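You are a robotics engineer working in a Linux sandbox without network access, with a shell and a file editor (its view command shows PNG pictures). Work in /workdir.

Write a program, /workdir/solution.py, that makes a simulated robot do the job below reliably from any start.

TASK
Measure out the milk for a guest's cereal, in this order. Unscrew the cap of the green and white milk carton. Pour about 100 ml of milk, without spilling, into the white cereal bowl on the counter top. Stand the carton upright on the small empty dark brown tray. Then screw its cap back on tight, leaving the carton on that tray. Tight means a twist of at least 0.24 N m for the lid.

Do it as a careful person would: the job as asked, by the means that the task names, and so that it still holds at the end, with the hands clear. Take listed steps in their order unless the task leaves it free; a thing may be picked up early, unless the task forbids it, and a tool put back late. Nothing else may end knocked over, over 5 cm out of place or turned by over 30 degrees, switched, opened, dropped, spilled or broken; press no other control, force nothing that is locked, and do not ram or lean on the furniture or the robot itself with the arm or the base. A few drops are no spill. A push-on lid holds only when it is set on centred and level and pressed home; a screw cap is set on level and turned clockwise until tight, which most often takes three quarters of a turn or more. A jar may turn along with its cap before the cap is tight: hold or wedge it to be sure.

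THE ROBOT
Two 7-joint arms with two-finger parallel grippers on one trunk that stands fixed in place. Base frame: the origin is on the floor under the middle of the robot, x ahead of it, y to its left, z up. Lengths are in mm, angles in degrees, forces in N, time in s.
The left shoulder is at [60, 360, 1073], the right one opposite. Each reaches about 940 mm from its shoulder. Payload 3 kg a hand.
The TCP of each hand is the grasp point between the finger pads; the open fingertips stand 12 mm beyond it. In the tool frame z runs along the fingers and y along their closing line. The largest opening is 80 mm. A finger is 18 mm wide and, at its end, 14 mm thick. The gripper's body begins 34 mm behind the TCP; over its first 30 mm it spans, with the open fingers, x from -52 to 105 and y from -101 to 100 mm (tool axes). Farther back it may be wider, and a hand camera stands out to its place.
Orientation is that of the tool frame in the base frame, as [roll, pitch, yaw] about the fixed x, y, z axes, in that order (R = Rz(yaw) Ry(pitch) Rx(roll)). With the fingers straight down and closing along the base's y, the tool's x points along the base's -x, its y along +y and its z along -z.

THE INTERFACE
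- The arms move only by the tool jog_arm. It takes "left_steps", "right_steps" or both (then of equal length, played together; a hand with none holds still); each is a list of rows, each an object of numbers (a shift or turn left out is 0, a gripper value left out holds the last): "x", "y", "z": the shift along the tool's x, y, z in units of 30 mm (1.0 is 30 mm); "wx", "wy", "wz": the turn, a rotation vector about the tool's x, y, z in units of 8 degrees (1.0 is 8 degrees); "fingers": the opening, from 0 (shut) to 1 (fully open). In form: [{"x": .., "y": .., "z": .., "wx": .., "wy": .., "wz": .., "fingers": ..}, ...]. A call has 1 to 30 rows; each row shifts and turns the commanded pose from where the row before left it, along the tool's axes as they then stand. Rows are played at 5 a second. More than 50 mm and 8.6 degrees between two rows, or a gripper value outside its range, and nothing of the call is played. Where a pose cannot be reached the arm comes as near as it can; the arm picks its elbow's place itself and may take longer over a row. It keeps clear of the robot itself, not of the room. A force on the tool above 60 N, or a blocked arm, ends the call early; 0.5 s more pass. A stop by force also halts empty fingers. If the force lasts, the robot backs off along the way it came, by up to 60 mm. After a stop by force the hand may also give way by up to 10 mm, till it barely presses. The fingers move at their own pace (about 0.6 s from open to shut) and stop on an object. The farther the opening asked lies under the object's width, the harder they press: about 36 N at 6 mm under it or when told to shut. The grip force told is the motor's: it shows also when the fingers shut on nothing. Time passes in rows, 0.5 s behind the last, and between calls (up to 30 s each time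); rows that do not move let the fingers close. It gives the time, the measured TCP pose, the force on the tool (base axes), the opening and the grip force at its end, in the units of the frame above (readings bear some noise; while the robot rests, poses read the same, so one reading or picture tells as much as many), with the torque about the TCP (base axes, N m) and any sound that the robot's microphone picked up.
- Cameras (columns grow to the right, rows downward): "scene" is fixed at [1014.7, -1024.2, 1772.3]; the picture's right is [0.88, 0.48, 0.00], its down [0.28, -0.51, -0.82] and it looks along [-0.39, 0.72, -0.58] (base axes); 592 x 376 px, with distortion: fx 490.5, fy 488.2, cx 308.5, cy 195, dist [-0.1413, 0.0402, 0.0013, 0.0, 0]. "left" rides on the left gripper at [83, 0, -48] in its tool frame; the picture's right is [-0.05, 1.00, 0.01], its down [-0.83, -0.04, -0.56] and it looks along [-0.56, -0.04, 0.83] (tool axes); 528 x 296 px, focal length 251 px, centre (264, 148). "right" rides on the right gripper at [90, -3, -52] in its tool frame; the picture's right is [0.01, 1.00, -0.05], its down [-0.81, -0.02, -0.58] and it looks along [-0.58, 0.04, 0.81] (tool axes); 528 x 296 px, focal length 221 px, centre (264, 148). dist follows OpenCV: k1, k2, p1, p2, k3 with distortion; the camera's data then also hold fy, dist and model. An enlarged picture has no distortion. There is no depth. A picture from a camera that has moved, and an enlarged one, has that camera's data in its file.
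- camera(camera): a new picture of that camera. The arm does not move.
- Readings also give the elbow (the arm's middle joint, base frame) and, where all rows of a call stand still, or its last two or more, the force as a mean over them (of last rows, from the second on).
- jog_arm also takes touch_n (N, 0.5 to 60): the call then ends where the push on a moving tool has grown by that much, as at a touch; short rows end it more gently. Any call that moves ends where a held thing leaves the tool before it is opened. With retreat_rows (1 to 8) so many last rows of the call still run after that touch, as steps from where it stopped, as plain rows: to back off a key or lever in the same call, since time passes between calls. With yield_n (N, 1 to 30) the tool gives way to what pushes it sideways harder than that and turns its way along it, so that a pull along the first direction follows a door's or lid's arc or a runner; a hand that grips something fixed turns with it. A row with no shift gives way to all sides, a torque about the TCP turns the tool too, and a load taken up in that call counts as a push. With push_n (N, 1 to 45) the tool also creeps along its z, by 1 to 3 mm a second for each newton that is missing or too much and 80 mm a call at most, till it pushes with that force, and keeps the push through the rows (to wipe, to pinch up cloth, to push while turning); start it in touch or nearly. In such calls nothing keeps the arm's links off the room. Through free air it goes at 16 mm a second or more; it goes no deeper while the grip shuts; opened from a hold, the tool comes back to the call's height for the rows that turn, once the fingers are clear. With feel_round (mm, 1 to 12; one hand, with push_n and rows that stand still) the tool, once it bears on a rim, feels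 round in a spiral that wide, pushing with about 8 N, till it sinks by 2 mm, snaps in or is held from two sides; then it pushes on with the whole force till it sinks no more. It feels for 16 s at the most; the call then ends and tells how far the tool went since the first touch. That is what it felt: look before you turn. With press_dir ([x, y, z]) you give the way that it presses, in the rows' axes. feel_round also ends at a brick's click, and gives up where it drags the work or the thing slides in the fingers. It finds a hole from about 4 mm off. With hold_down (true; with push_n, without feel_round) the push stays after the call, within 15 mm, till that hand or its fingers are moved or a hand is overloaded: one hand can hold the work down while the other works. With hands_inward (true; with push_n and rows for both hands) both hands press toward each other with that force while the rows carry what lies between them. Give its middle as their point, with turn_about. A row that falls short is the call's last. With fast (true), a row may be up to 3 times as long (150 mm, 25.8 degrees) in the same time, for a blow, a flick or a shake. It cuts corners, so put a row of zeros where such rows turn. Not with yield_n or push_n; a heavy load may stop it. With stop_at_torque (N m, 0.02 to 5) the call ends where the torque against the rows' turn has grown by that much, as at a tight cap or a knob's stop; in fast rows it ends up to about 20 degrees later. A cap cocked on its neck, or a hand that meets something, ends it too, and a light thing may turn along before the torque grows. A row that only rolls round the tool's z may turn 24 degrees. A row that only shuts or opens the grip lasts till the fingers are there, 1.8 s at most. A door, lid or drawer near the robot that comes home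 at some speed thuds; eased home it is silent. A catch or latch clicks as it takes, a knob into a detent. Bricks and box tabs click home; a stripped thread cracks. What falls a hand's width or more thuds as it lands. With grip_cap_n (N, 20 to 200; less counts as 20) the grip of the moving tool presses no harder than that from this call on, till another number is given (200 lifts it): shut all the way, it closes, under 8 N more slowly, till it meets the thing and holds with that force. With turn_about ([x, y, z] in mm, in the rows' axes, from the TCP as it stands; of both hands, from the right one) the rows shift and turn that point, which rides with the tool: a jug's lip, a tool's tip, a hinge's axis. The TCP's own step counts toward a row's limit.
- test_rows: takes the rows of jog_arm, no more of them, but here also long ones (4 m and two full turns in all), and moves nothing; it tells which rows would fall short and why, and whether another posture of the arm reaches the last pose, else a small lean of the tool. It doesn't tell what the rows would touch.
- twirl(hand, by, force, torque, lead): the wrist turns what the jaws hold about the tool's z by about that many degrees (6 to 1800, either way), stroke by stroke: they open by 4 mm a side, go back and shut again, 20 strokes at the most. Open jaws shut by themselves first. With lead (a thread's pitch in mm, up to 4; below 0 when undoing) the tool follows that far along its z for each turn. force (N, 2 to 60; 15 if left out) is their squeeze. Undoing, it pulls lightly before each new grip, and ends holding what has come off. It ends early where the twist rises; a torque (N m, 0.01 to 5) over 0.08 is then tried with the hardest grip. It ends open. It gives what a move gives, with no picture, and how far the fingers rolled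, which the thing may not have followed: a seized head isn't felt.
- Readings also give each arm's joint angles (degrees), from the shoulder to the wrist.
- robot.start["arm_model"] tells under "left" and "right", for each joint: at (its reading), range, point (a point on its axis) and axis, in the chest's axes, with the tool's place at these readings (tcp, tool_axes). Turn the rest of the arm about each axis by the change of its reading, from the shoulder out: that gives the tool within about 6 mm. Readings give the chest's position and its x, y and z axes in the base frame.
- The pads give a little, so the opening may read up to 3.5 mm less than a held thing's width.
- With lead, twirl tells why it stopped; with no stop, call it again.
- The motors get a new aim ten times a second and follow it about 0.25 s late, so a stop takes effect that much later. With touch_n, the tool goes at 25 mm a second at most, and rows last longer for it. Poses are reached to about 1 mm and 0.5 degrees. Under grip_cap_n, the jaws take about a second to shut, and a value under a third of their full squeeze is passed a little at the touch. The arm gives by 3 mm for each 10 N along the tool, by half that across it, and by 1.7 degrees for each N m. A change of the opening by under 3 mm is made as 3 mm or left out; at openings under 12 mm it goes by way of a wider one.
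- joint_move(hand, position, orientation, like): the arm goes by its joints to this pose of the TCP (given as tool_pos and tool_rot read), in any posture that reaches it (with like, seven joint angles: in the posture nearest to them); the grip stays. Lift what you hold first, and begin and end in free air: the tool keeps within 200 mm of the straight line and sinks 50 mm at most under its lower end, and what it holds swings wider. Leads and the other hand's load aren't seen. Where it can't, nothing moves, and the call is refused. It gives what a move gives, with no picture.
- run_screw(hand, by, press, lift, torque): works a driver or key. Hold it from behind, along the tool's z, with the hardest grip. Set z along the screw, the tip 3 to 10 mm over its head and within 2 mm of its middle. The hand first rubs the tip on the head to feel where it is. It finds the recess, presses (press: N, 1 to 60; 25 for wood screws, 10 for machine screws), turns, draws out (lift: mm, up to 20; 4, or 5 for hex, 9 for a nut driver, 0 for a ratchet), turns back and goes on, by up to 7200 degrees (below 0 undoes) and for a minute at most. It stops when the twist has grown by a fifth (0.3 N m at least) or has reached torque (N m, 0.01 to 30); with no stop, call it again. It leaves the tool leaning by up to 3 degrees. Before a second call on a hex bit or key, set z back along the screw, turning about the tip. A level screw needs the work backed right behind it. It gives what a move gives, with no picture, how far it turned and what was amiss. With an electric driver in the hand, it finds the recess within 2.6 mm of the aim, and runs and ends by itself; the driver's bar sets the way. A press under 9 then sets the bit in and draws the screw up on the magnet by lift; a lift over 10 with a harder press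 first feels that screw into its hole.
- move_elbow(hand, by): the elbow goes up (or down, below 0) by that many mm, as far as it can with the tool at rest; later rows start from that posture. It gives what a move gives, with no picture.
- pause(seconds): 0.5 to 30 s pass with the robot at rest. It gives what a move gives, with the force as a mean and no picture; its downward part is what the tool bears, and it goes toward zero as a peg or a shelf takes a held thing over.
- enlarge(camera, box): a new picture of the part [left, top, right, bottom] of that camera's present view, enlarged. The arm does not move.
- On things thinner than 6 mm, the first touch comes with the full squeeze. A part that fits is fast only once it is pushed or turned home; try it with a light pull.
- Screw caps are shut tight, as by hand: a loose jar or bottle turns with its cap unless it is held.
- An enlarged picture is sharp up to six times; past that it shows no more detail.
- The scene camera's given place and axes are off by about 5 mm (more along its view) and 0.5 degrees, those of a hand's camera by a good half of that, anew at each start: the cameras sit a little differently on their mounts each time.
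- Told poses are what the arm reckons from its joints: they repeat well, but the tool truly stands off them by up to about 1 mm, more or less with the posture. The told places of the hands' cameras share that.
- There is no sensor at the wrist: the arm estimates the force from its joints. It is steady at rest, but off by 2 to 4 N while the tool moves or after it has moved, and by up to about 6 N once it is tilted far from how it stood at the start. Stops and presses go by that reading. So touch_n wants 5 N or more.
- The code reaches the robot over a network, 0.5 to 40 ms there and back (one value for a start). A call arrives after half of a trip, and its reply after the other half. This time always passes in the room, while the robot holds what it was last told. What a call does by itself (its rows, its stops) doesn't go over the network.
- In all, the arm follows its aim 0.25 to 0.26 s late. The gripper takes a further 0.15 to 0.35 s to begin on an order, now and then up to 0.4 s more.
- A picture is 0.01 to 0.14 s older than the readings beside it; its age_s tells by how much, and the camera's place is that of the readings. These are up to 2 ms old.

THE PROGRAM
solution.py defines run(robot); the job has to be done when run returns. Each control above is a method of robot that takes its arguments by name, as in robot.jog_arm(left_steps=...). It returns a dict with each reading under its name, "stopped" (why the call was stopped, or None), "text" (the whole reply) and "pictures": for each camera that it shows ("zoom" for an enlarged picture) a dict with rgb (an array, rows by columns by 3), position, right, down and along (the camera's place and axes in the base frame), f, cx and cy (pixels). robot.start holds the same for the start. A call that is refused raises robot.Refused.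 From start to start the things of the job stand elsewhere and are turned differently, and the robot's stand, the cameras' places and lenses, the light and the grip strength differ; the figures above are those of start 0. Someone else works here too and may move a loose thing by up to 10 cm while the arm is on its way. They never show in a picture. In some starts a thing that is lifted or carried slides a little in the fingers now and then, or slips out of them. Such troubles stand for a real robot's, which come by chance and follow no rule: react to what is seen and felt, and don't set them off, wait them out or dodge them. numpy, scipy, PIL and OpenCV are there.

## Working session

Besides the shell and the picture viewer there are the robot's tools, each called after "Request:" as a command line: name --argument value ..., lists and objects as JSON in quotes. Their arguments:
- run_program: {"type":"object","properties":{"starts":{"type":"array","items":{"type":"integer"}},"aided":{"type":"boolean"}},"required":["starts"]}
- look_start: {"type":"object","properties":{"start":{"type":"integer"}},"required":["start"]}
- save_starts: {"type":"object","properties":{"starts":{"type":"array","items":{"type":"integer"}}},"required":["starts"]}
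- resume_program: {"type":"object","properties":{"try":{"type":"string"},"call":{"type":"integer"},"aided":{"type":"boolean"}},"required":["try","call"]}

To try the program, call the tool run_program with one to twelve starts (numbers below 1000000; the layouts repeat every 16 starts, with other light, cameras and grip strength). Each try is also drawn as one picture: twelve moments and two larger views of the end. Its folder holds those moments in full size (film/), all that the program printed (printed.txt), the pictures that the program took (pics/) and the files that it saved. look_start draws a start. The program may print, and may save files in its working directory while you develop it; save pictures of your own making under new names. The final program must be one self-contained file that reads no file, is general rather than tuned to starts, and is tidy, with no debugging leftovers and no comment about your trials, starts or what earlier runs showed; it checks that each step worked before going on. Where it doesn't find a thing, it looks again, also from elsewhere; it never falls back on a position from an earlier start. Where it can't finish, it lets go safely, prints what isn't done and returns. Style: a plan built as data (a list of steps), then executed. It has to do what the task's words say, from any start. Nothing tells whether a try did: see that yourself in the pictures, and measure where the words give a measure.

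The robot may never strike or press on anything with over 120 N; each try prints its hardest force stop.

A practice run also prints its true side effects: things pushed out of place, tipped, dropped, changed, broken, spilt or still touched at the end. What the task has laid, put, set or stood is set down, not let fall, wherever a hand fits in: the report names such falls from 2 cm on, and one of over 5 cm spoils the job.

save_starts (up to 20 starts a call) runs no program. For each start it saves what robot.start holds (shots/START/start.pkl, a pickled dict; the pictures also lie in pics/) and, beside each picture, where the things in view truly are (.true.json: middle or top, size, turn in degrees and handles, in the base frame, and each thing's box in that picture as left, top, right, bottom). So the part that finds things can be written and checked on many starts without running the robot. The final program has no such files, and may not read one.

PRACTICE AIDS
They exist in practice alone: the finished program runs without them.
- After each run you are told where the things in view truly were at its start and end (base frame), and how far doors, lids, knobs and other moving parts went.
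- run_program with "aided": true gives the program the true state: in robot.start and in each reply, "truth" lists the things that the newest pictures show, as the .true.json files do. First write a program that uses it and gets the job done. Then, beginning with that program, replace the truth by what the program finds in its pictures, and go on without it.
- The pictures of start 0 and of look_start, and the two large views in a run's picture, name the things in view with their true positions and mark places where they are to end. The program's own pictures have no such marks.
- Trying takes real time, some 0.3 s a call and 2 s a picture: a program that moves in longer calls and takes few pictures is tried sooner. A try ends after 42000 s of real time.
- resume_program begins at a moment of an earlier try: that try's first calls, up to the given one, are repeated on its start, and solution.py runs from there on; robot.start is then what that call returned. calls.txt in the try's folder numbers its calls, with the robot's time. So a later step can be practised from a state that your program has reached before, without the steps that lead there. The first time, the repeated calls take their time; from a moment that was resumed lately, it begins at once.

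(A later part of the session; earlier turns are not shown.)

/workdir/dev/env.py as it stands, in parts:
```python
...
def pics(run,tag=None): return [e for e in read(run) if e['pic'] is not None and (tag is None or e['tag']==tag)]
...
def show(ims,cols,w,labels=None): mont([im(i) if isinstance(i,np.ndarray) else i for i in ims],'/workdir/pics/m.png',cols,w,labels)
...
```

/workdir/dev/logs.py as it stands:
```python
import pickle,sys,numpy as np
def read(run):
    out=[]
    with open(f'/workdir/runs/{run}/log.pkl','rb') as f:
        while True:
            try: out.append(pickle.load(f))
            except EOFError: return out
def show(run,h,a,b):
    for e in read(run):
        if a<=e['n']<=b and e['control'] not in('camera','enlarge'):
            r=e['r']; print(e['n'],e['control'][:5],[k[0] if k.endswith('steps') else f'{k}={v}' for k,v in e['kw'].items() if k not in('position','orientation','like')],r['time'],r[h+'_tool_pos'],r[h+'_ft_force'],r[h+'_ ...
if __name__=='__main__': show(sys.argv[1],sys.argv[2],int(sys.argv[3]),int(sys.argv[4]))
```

Request:
run_program --starts '[3,9,10,5,8,11]'

```text
start 3: the program ran to its end; ended at 30 s after 21 calls; force stops 0; side effects: none; picture: runs/009_start3/film.png
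truly, at the start (base frame, mm): milk carton middle [610.0, 212.0, 1002.0], turned -154.0 degrees; cereal bowl middle [765.0, 263.0, 915.0], turned 108.0 degrees; bill tray middle [418.0, 393.0, 891.0], turned 105.0 degrees; lid middle [610.0, 212.0, 1116.0], turned -154.0 degrees; hopper lid middle [675.0, 512.0, 911.0], turned -95.0 degrees; butter portion middle [457.0, 661.0, 908.0], turned -112.0 degrees; hopper lid middle [675.0, 512.0, 895.0], turned -95.0 degrees; butter portion middle [524.0, 656.0, 897.0], turned 53.0 degrees; butter portion middle [457.0, 661.0, 897.0], turned -35.0 degrees
truly, at the end (base frame, mm): milk carton middle [610.0, 212.0, 1002.0], turned -154.0 degrees; cereal bowl middle [765.0, 263.0, 915.0], turned 108.0 degrees; bill tray middle [418.0, 393.0, 891.0], turned 105.0 degrees; lid middle [610.0, 212.0, 1116.0], turned -154.0 degrees
Could not find the carton, the bowl and the tray: the bowl was not found.
Not done: find the carton, the bowl and the tray; take hold of the carton; bring the carton within reach of both hands; unscrew the cap; pour 100 ml of milk into the bowl; stand the carton on the tray; screw the cap on tight; take the hands away

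start 9: the program crashed; ended at 171 s after 100 calls; force stops 0; side effects: bill tray was pushed out of place; open milk is still touched; open milk/cap is still touched; picture: runs/009_start9/film.png
truly, at the start (base frame, mm): milk carton middle [727.0, -88.0, 994.0], turned -93.0 degrees; cereal bowl middle [780.0, -283.0, 906.0], turned -119.0 degrees; bill tray middle [636.0, 68.0, 883.0], turned -101.0 degrees; lid middle [721.0, -88.0, 1109.0], turned -93.0 degrees; butter portion middle [823.0, 193.0, 900.0], turned -156.0 degrees; butter portion middle [811.0, 258.0, 888.0], turned 140.0 degrees; butter portion middle [823.0, 193.0, 888.0], turned -79.0 degrees
truly, at the end (base frame, mm): milk carton middle [640.0, 133.0, 1000.0], turned -94.0 degrees; cereal bowl middle [780.0, -283.0, 906.0], turned -119.0 degrees; bill tray middle [622.0, 443.0, 883.0], turned -101.0 degrees; lid middle [443.0, 474.0, 1415.0], turned -158.0 degrees; butter portion middle [823.0, 193.0, 900.0], turned -156.0 degrees; butter portion middle [823.0, 193.0, 888.0], turned -79.0 degrees; butter portion middle [811.0, 258.0, 888.0], turned 140.0 degrees; butter portion middle [867.0, 142.0, 888.0], turned 9.0 degrees; butter tray middle [849.0, 267.0, 893.0], turned -91.0 degrees; butter portion middle [814.0, 318.0, 888.0], turned -3.0 degrees; breakfast plate middle [707.0, 129.0, 745.0], turned 127.0 degrees; butter portion middle [878.0, 207.0, 888.0], turned -124.0 degrees; butter portion middle [869.0, 267.0, 912.0], turned -99.0 degrees; butter portion middle [869.0, 267.0, 900.0], turned -100.0 degrees; breakfast plate middle [707.0, 130.0, 736.0], turned -166.0 degrees; butter portion middle [869.0, 267.0, 888.0], turned 94.0 degrees
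truly, parts that move: single dispenser knob turns from 0 (shut) to 360 (open) degrees: -0 at the start, -0 to -0 on the way, -0 at the end
Traceback (most recent call last):
  File "solution.py", line 1341, in run
    job.perform(step)
    ~~~~~~~~~~~^^^^^^
  File "solution.py", line 958, in perform
    return step(self)
  File "solution.py", line 1364, in f
    tag(step.__name__); step(job); note('DONE',step.__name__,job.link.time,int(_time.time()-_T0),*([job.carton.foot,job.carton.yaw,job.bowl.rim,job.tray.middle] if job.tray else []))
                        ~~~~^^^^^
  File "solution.py", line 1302, in stand_on_tray
    raise Failure("the tray does not stay in one place")
<run_path>.Failure: the tray does not stay in one place

During handling of the above exception, another exception occurred:

Traceback (most recent call last):
  File "solution.py", line 1343, in run
    job.give_up()
    ~~~~~~~~~~~^^
  File "solution.py", line 1313, in give_up
    if self.tilt > 5:
       ^^^^^^^^^
  File "solution.py", line 1219, in tilt
    return math.degrees(math.acos(self.holder.pose[1][2, 0]))
                        ~~~~~~~~~^^^^^^^^^^^^^^^^^^^^^^^^^^^
ValueError: math domain error

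start 10: the program ran to its end; ended at 14 s after 16 calls; force stops 0; side effects: none; picture: runs/009_start10/film.png
truly, at the start (base frame, mm): milk carton middle [522.0, -121.0, 1006.0], turned -96.0 degrees; cereal bowl middle [773.0, -134.0, 919.0], turned -70.0 degrees; bill tray middle [537.0, 229.0, 896.0], turned -86.0 degrees; lid middle [522.0, -121.0, 1121.0], turned -96.0 degrees; butter portion middle [732.0, 292.0, 913.0], turned -132.0 degrees
truly, at the end (base frame, mm): milk carton middle [522.0, -121.0, 1006.0], turned -96.0 degrees; cereal bowl middle [773.0, -134.0, 919.0], turned -70.0 degrees; bill tray middle [537.0, 229.0, 896.0], turned -86.0 degrees; lid middle [522.0, -121.0, 1121.0], turned -96.0 degrees
truly, parts that move: single dispenser knob turns from 0 (shut) to 360 (open) degrees: -0 at the start, -0 to -0 on the way, -0 at the end
Could not take hold of the carton: joint_move was refused: it found no way there; nothing moved.
Not done: take hold of the carton; bring the carton within reach of both hands; unscrew the cap; pour 100 ml of milk into the bowl; stand the carton on the tray; screw the cap on tight; take the hands away

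start 5: the program ran to its end; ended at 183 s after 95 calls; force stops 0; side effects: none; picture: runs/009_start5/film.png
truly, at the start (base frame, mm): milk carton middle [628.0, -59.0, 989.0], turned 22.0 degrees; cereal bowl middle [681.0, -272.0, 900.0], turned 126.0 degrees; bill tray middle [563.0, 199.0, 878.0], turned 81.0 degrees; lid middle [628.0, -59.0, 1103.0], turned 22.0 degrees
truly, at the end (base frame, mm): milk carton middle [629.0, -61.0, 989.0], turned 38.0 degrees; cereal bowl middle [681.0, -272.0, 900.0], turned 126.0 degrees; bill tray middle [563.0, 199.0, 878.0], turned 81.0 degrees; lid middle [629.0, -61.0, 1103.0], turned 119.0 degrees; butter portion middle [776.0, 248.0, 884.0], turned -6.0 degrees; hopper lid middle [895.0, 99.0, 898.0], turned -84.0 degrees; hopper lid middle [895.0, 99.0, 882.0], turned -84.0 degrees; butter portion middle [746.0, 309.0, 895.0], turned -171.0 degrees; butter portion middle [746.0, 309.0, 884.0], turned -94.0 degrees; butter portion middle [803.0, 308.0, 884.0], turned -140.0 degrees; butter portion middle [751.0, 375.0, 884.0], turned 125.0 degrees
truly, parts that move: single dispenser knob turns from 0 (shut) to 360 (open) degrees: -0 at the start, -0 to -0 on the way, -0 at the end
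Could not stand the carton on the tray: the left hand did not arrive (out of reach).
Not done: stand the carton on the tray; screw the cap on tight; take the hands away

start 8: the program ran to its end; ended at 236 s after 126 calls; force stops 0; side effects: none; picture: runs/009_start8/film.png
truly, at the start (base frame, mm): milk carton middle [650.0, -29.0, 996.0], turned 164.0 degrees; cereal bowl middle [697.0, -225.0, 908.0], turned -129.0 degrees; bill tray middle [606.0, 236.0, 885.0], turned 94.0 degrees; lid middle [650.0, -29.0, 1110.0], turned 164.0 degrees; butter portion middle [783.0, 314.0, 901.0], turned -154.0 degrees; butter portion middle [783.0, 314.0, 891.0], turned -77.0 degrees; butter portion middle [769.0, 378.0, 891.0], turned 143.0 degrees; butter portion middle [826.0, 390.0, 911.0], turned -97.0 degrees; butter portion middle [830.0, 265.0, 891.0], turned 11.0 degrees; butter portion middle [770.0, 439.0, 891.0], turned -1.0 degrees; butter portion middle [826.0, 390.0, 901.0], turned -98.0 degrees; butter tray middle [806.0, 389.0, 895.0], turned -88.0 degrees
truly, at the end (base frame, mm): milk carton middle [653.0, -30.0, 996.0], turned 167.0 degrees; cereal bowl middle [697.0, -225.0, 908.0], turned -129.0 degrees; bill tray middle [606.0, 236.0, 885.0], turned 94.0 degrees; lid middle [653.0, -30.0, 1110.0], turned -106.0 degrees; hopper lid middle [860.0, 47.0, 905.0], turned -138.0 degrees; hopper lid middle [860.0, 47.0, 889.0], turned -138.0 degrees; breakfast plate middle [627.0, 242.0, 764.0], turned -96.0 degrees; breakfast plate middle [628.0, 242.0, 756.0], turned 115.0 degrees; breakfast plate middle [627.0, 242.0, 747.0], turned 91.0 degrees; butter portion middle [830.0, 265.0, 891.0], turned 11.0 degrees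; butter portion middle [783.0, 314.0, 901.0], turned -154.0 degrees; butter portion middle [783.0, 314.0, 891.0], turned -77.0 degrees
truly, parts that move: single dispenser knob turns from 0 (shut) to 360 (open) degrees: -0 at the start, -0 to -0 on the way, -0 at the end
Could not stand the carton on the tray: the tray does not stay in one place.
Not done: stand the carton on the tray; screw the cap on tight; take the hands away

start 11: the program ran to its end; ended at 219 s after 113 calls; force stops 0; side effects: none; picture: runs/009_start11/film.png
truly, at the start (base frame, mm): milk carton middle [629.0, -30.0, 994.0], turned -150.0 degrees; cereal bowl middle [757.0, -357.0, 906.0], turned -42.0 degrees; bill tray middle [571.0, 247.0, 884.0], turned -95.0 degrees; lid middle [629.0, -30.0, 1109.0], turned -150.0 degrees; single cereal hopper middle [989.0, -406.0, 1215.0], turned -68.0 degrees; single dispenser knob middle [929.0, -430.0, 1070.0], turned to -0.0 degrees (shut 0.0, open 360.0)
truly, at the end (base frame, mm): milk carton middle [632.0, -31.0, 994.0], turned -104.0 degrees; cereal bowl middle [757.0, -357.0, 906.0], turned -42.0 degrees; bill tray middle [571.0, 247.0, 884.0], turned -95.0 degrees; lid middle [632.0, -31.0, 1109.0], turned -57.0 degrees; hopper lid middle [828.0, 31.0, 904.0], turned -113.0 degrees; hopper lid middle [828.0, 31.0, 888.0], turned -113.0 degrees; butter portion middle [799.0, 280.0, 899.0], turned -126.0 degrees; butter portion middle [799.0, 280.0, 889.0], turned -48.0 degrees; hopper lid middle [917.0, -138.0, 888.0], turned -39.0 degrees; butter portion middle [755.0, 330.0, 889.0], turned 171.0 degrees
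truly, parts that move: single dispenser knob turns from 0 (shut) to 360 (open) degrees: -0 at the start, -0 to -0 on the way, -0 at the end
Could not stand the carton on the tray: the tray does not stay in one place.
Not done: stand the carton on the tray; screw the cap on tight; take the hands away
```

```bash
cd /workdir; for s in 9 5 8 11; do echo == $s; grep -v DONE runs/009_start$s/notes.txt; done; cd dev; python3 logs.py 009_start9 right 68 100 | cut -c1-130; cat > /tmp/a.py <<'E'
exec(open('/workdir/dev/env.py').read())
for e in read('009_start10'):
    if e['control']=='joint_move': print(e['n'],np.array(e['kw']['position']),np.array(e['kw']['like']),e['r']['right_joint angles'],e['r']['right_elbow'])
for e in read('009_start5'):
    if 'out of reach' in e['text']: print(e['n'],e['r']['left_tool_pos'],e['r']['left_joint angles'],[l for l in e['text'].split('\n') if 'reach' in l])
ims=[];lab=[]
for r,sel in (('009_start9',[0,2,3]),('009_start5',[0,1,2]),('009_start8',[0,1,2]),('009_start11',[0,1,2])):
    P=pics(r,'stand_on_tray')
    for i in sel: ims.append(np.array(P[i]['pic']['rgb'])); lab.append(r+' '+str(P[i]['n']))
P=[e for e in pics('009_start3') if e['control']=='camera']
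for e in P[2:8]: ims.append(np.array(e['pic']['rgb'])); lab.append('s3 '+str(e['n']))
show(ims,3,480,lab)
E
python3 /tmp/a.py; tail -8 ../runs/009_start10/calls.txt | cut -c1-250
```

```text
== 9
38 unscrew it has come off its thread and is still held -421.0
45 bowl there 0.75 [-1.4 -0.9  0. ]
49 stir 42 1.33
51 stir 48 1.59
59 noise 0 [-7.1 -7.2 -7.1 -7.2 -7.1 -7.1 -7.1 -7.2] 115.0
67 noise 1 [-7.  -7.3 -7.2 -7.2 -7.2 -7.1 -7.2 -7.1] 123.1
72 sag None [-245.1  606.4  312.5]
74 tray there 0.38 [-1.2  0.8  0. ]
79 sag None [-247.8  612.7  310.8]
81 tray there 0.04 [2.4 4.  0. ]
88 sag None [-235.4  480.9  310.4]
90 tray there 0.16 [-3.6  1.7  0. ]
97 sag None [-228.   424.8  309.9]
99 tray there 0.05 [ 4.7 -0.6  0. ]
== 5
32 unscrew it has come off its thread and is still held -420.0
47 bowl there 0.74 [-0.7 -1.2  0. ]
51 stir 42 1.3
53 stir 48 1.45
61 noise 0 [-6.8 -6.6 -7.  -7.  -6.9 -6.8 -7.1 -6.7] 103.0
69 noise 1 [-7.  -7.  -7.  -6.9 -6.8 -6.8 -6.9 -6.8] 111.3
84 seated [  0.7  -0.1 236.6]
85 screw the twist at the wrist rose to the torque asked for 285.0
== 8
32 unscrew it has come off its thread and is still held -421.0
50 bowl there 0.58 [0.4 0.8 0. ]
54 stir 42 2.62
56 stir 48 3.28
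64 noise 0 [-8.9 -8.8 -8.9 -8.8 -8.8 -8.8 -8.8 -8.8] 113.3
72 noise 1 [-8.8 -8.8 -8.9 -8.8 -8.8 -8.8 -8.8 -8.9] 121.3
78 sag [ 5.8 -2.4  0. ] [-189.2  496.4  308.4]
80 tray there 0.41 [ 3.  -1.5  0. ]
85 sag [ 6.2 -3.6  0. ] [-189.4  495.4  306.5]
87 tray there 0.39 [-0.  -0.2  0. ]
92 sag [ 7.5 -4.1  0. ] [-188.6  495.8  308.2]
94 tray there 0.39 [-0.2 -0.7  0. ]
99 sag [ 7.  -4.2  0. ] [-188.2  496.3  308.3]
101 tray there 0.39 [-0.2 -0.8  0. ]
115 seated [  0.3   0.7 236.3]
116 screw the twist at the wrist rose to the torque asked for 279.0
== 11
31 unscrew it has come off its thread and is still held -420.0
38 bowl there 0.58 [-0.3 -0.4  0. ]
42 stir 42 1.38
44 stir 48 1.78
52 noise 0 [-8.8 -8.8 -8.8 -8.8 -8.8 -8.8 -8.8 -8.7] 94.8
60 noise 1 [-8.8 -8.8 -8.8 -8.7 -8.8 -8.8 -8.8 -8.8] 102.9
65 sag [ 2.4 -2.   0. ] [-180.9  491.8  307.9]
67 tray there 0.39 [-0.   3.6  0. ]
72 sag [ 2.4 -2.5  0. ] [-183.2  489.4  306.2]
74 tray there 0.41 [-0.7  3.8  0. ]
79 sag [ 1.6 -1.8  0. ] [-185.4  488.9  306.7]
81 tray there 0.41 [0.3 4.1 0. ]
86 sag [ 1.7 -1.9  0. ] [-185.2  489.4  305.9]
88 tray there 0.42 [-0.2  3.6  0. ]
102 seated [ -0.3   0.6 237.1]
103 screw the twist at the wrist rose to the torque asked for 278.0
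68 jog_a ['r'] 126.2 [663.4, -366.2, 1032.3] [1.5, 1.9, -7.0] 66.1 17.4 
69 jog_a ['l'] 129.1 [663.8, -365.9, 1032.1] [0.5, 1.9, -7.0] 66.1 16.8 
71 jog_a ['r'] 133.2 [642.1, -115.0, 1031.7] [1.0, 0.8, -7.9] 66.1 16.9 
73 jog_a ['r'] 137.1 [626.2, 79.5, 1031.9] [2.0, 1.3, -8.5] 65.8 18.5 
75 jog_a ['r'] 139.8 [642.4, -113.9, 1031.5] [2.0, 2.9, -7.3] 66.1 20.0 
76 jog_a ['l'] 140.6 [642.5, -113.9, 1031.8] [0.3, 1.6, -7.1] 65.8 18.2 
78 jog_a ['r'] 142.1 [642.5, -113.7, 1031.8] [0.2, 1.7, -7.0] 65.8 18.3 
80 jog_a ['r'] 145.9 [626.2, 79.2, 1031.5] [1.1, 0.6, -7.0] 65.8 17.6 
82 jog_a ['r'] 148.7 [643.0, -113.6, 1032.6] [1.6, 2.9, -7.8] 65.8 17.6 
83 jog_a ['l'] 149.4 [642.5, -114.1, 1032.7] [2.1, 2.5, -7.6] 65.8 17.1 
87 jog_a ['r'] 153.7 [630.9, 16.9, 1032.6] [1.4, 2.4, -7.8] 65.8 17.8 
89 jog_a ['r'] 156.6 [613.7, 206.6, 1031.5] [1.7, 0.4, -7.7] 65.8 18.0 
91 jog_a ['r'] 160.2 [629.9, 17.1, 1033.5] [1.2, 1.8, -7.6] 65.8 18.0 
92 jog_a ['l'] 161.3 [629.9, 17.1, 1033.5] [1.4, 2.1, -7.6] 65.8 17.8 
96 jog_a ['r'] 166.0 [622.4, 133.8, 1032.6] [0.3, 1.2, -8.4] 65.8 17.5 
98 jog_a ['r'] 168.7 [608.9, 325.6, 1032.8] [1.4, 1.1, -7.4] 65.8 17.4 
100 jog_a ['r'] 171.5 [620.3, 134.7, 1033.2] [1.2, 0.9, -7.4] 65.8 17.4 
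12 [ 587.5 -182.3 1272.1] [ 41.4  24.9 -15.9  58.4 -27.8 125.7 -43.9] [41.5, 25.1, -16.3, 58.2, -27.7, 125.7, -44.1] [229.1, -241.0, 1325.8]
13 [ 589.6 -137.  1264.6] [ 55.8  40.5 -31.2  49.8 -41.9 132.  -68.8] [55.4, 40.1, -30.3, 50.1, -42.3, 131.9, -68.7] [241.0, -171.1, 1269.1]
71 [692.7, -100.0, 1203.7] [28.3, 51.8, 14.8, 24.4, 1.5, 91.1, -53.9] ['left hand out of reach, approached as far as the arm can: row 1 (row 1: the arm is stretched; short by 17.0 mm and 0.0 degrees)']
6 2.7 s camera
7 4.7 s enlarge
8 5.2 s enlarge
9 7.0 s enlarge
10 7.5 s enlarge
11 10.7 s jog_arm
12 12.6 s joint_move
13 13.9 s joint_move
```

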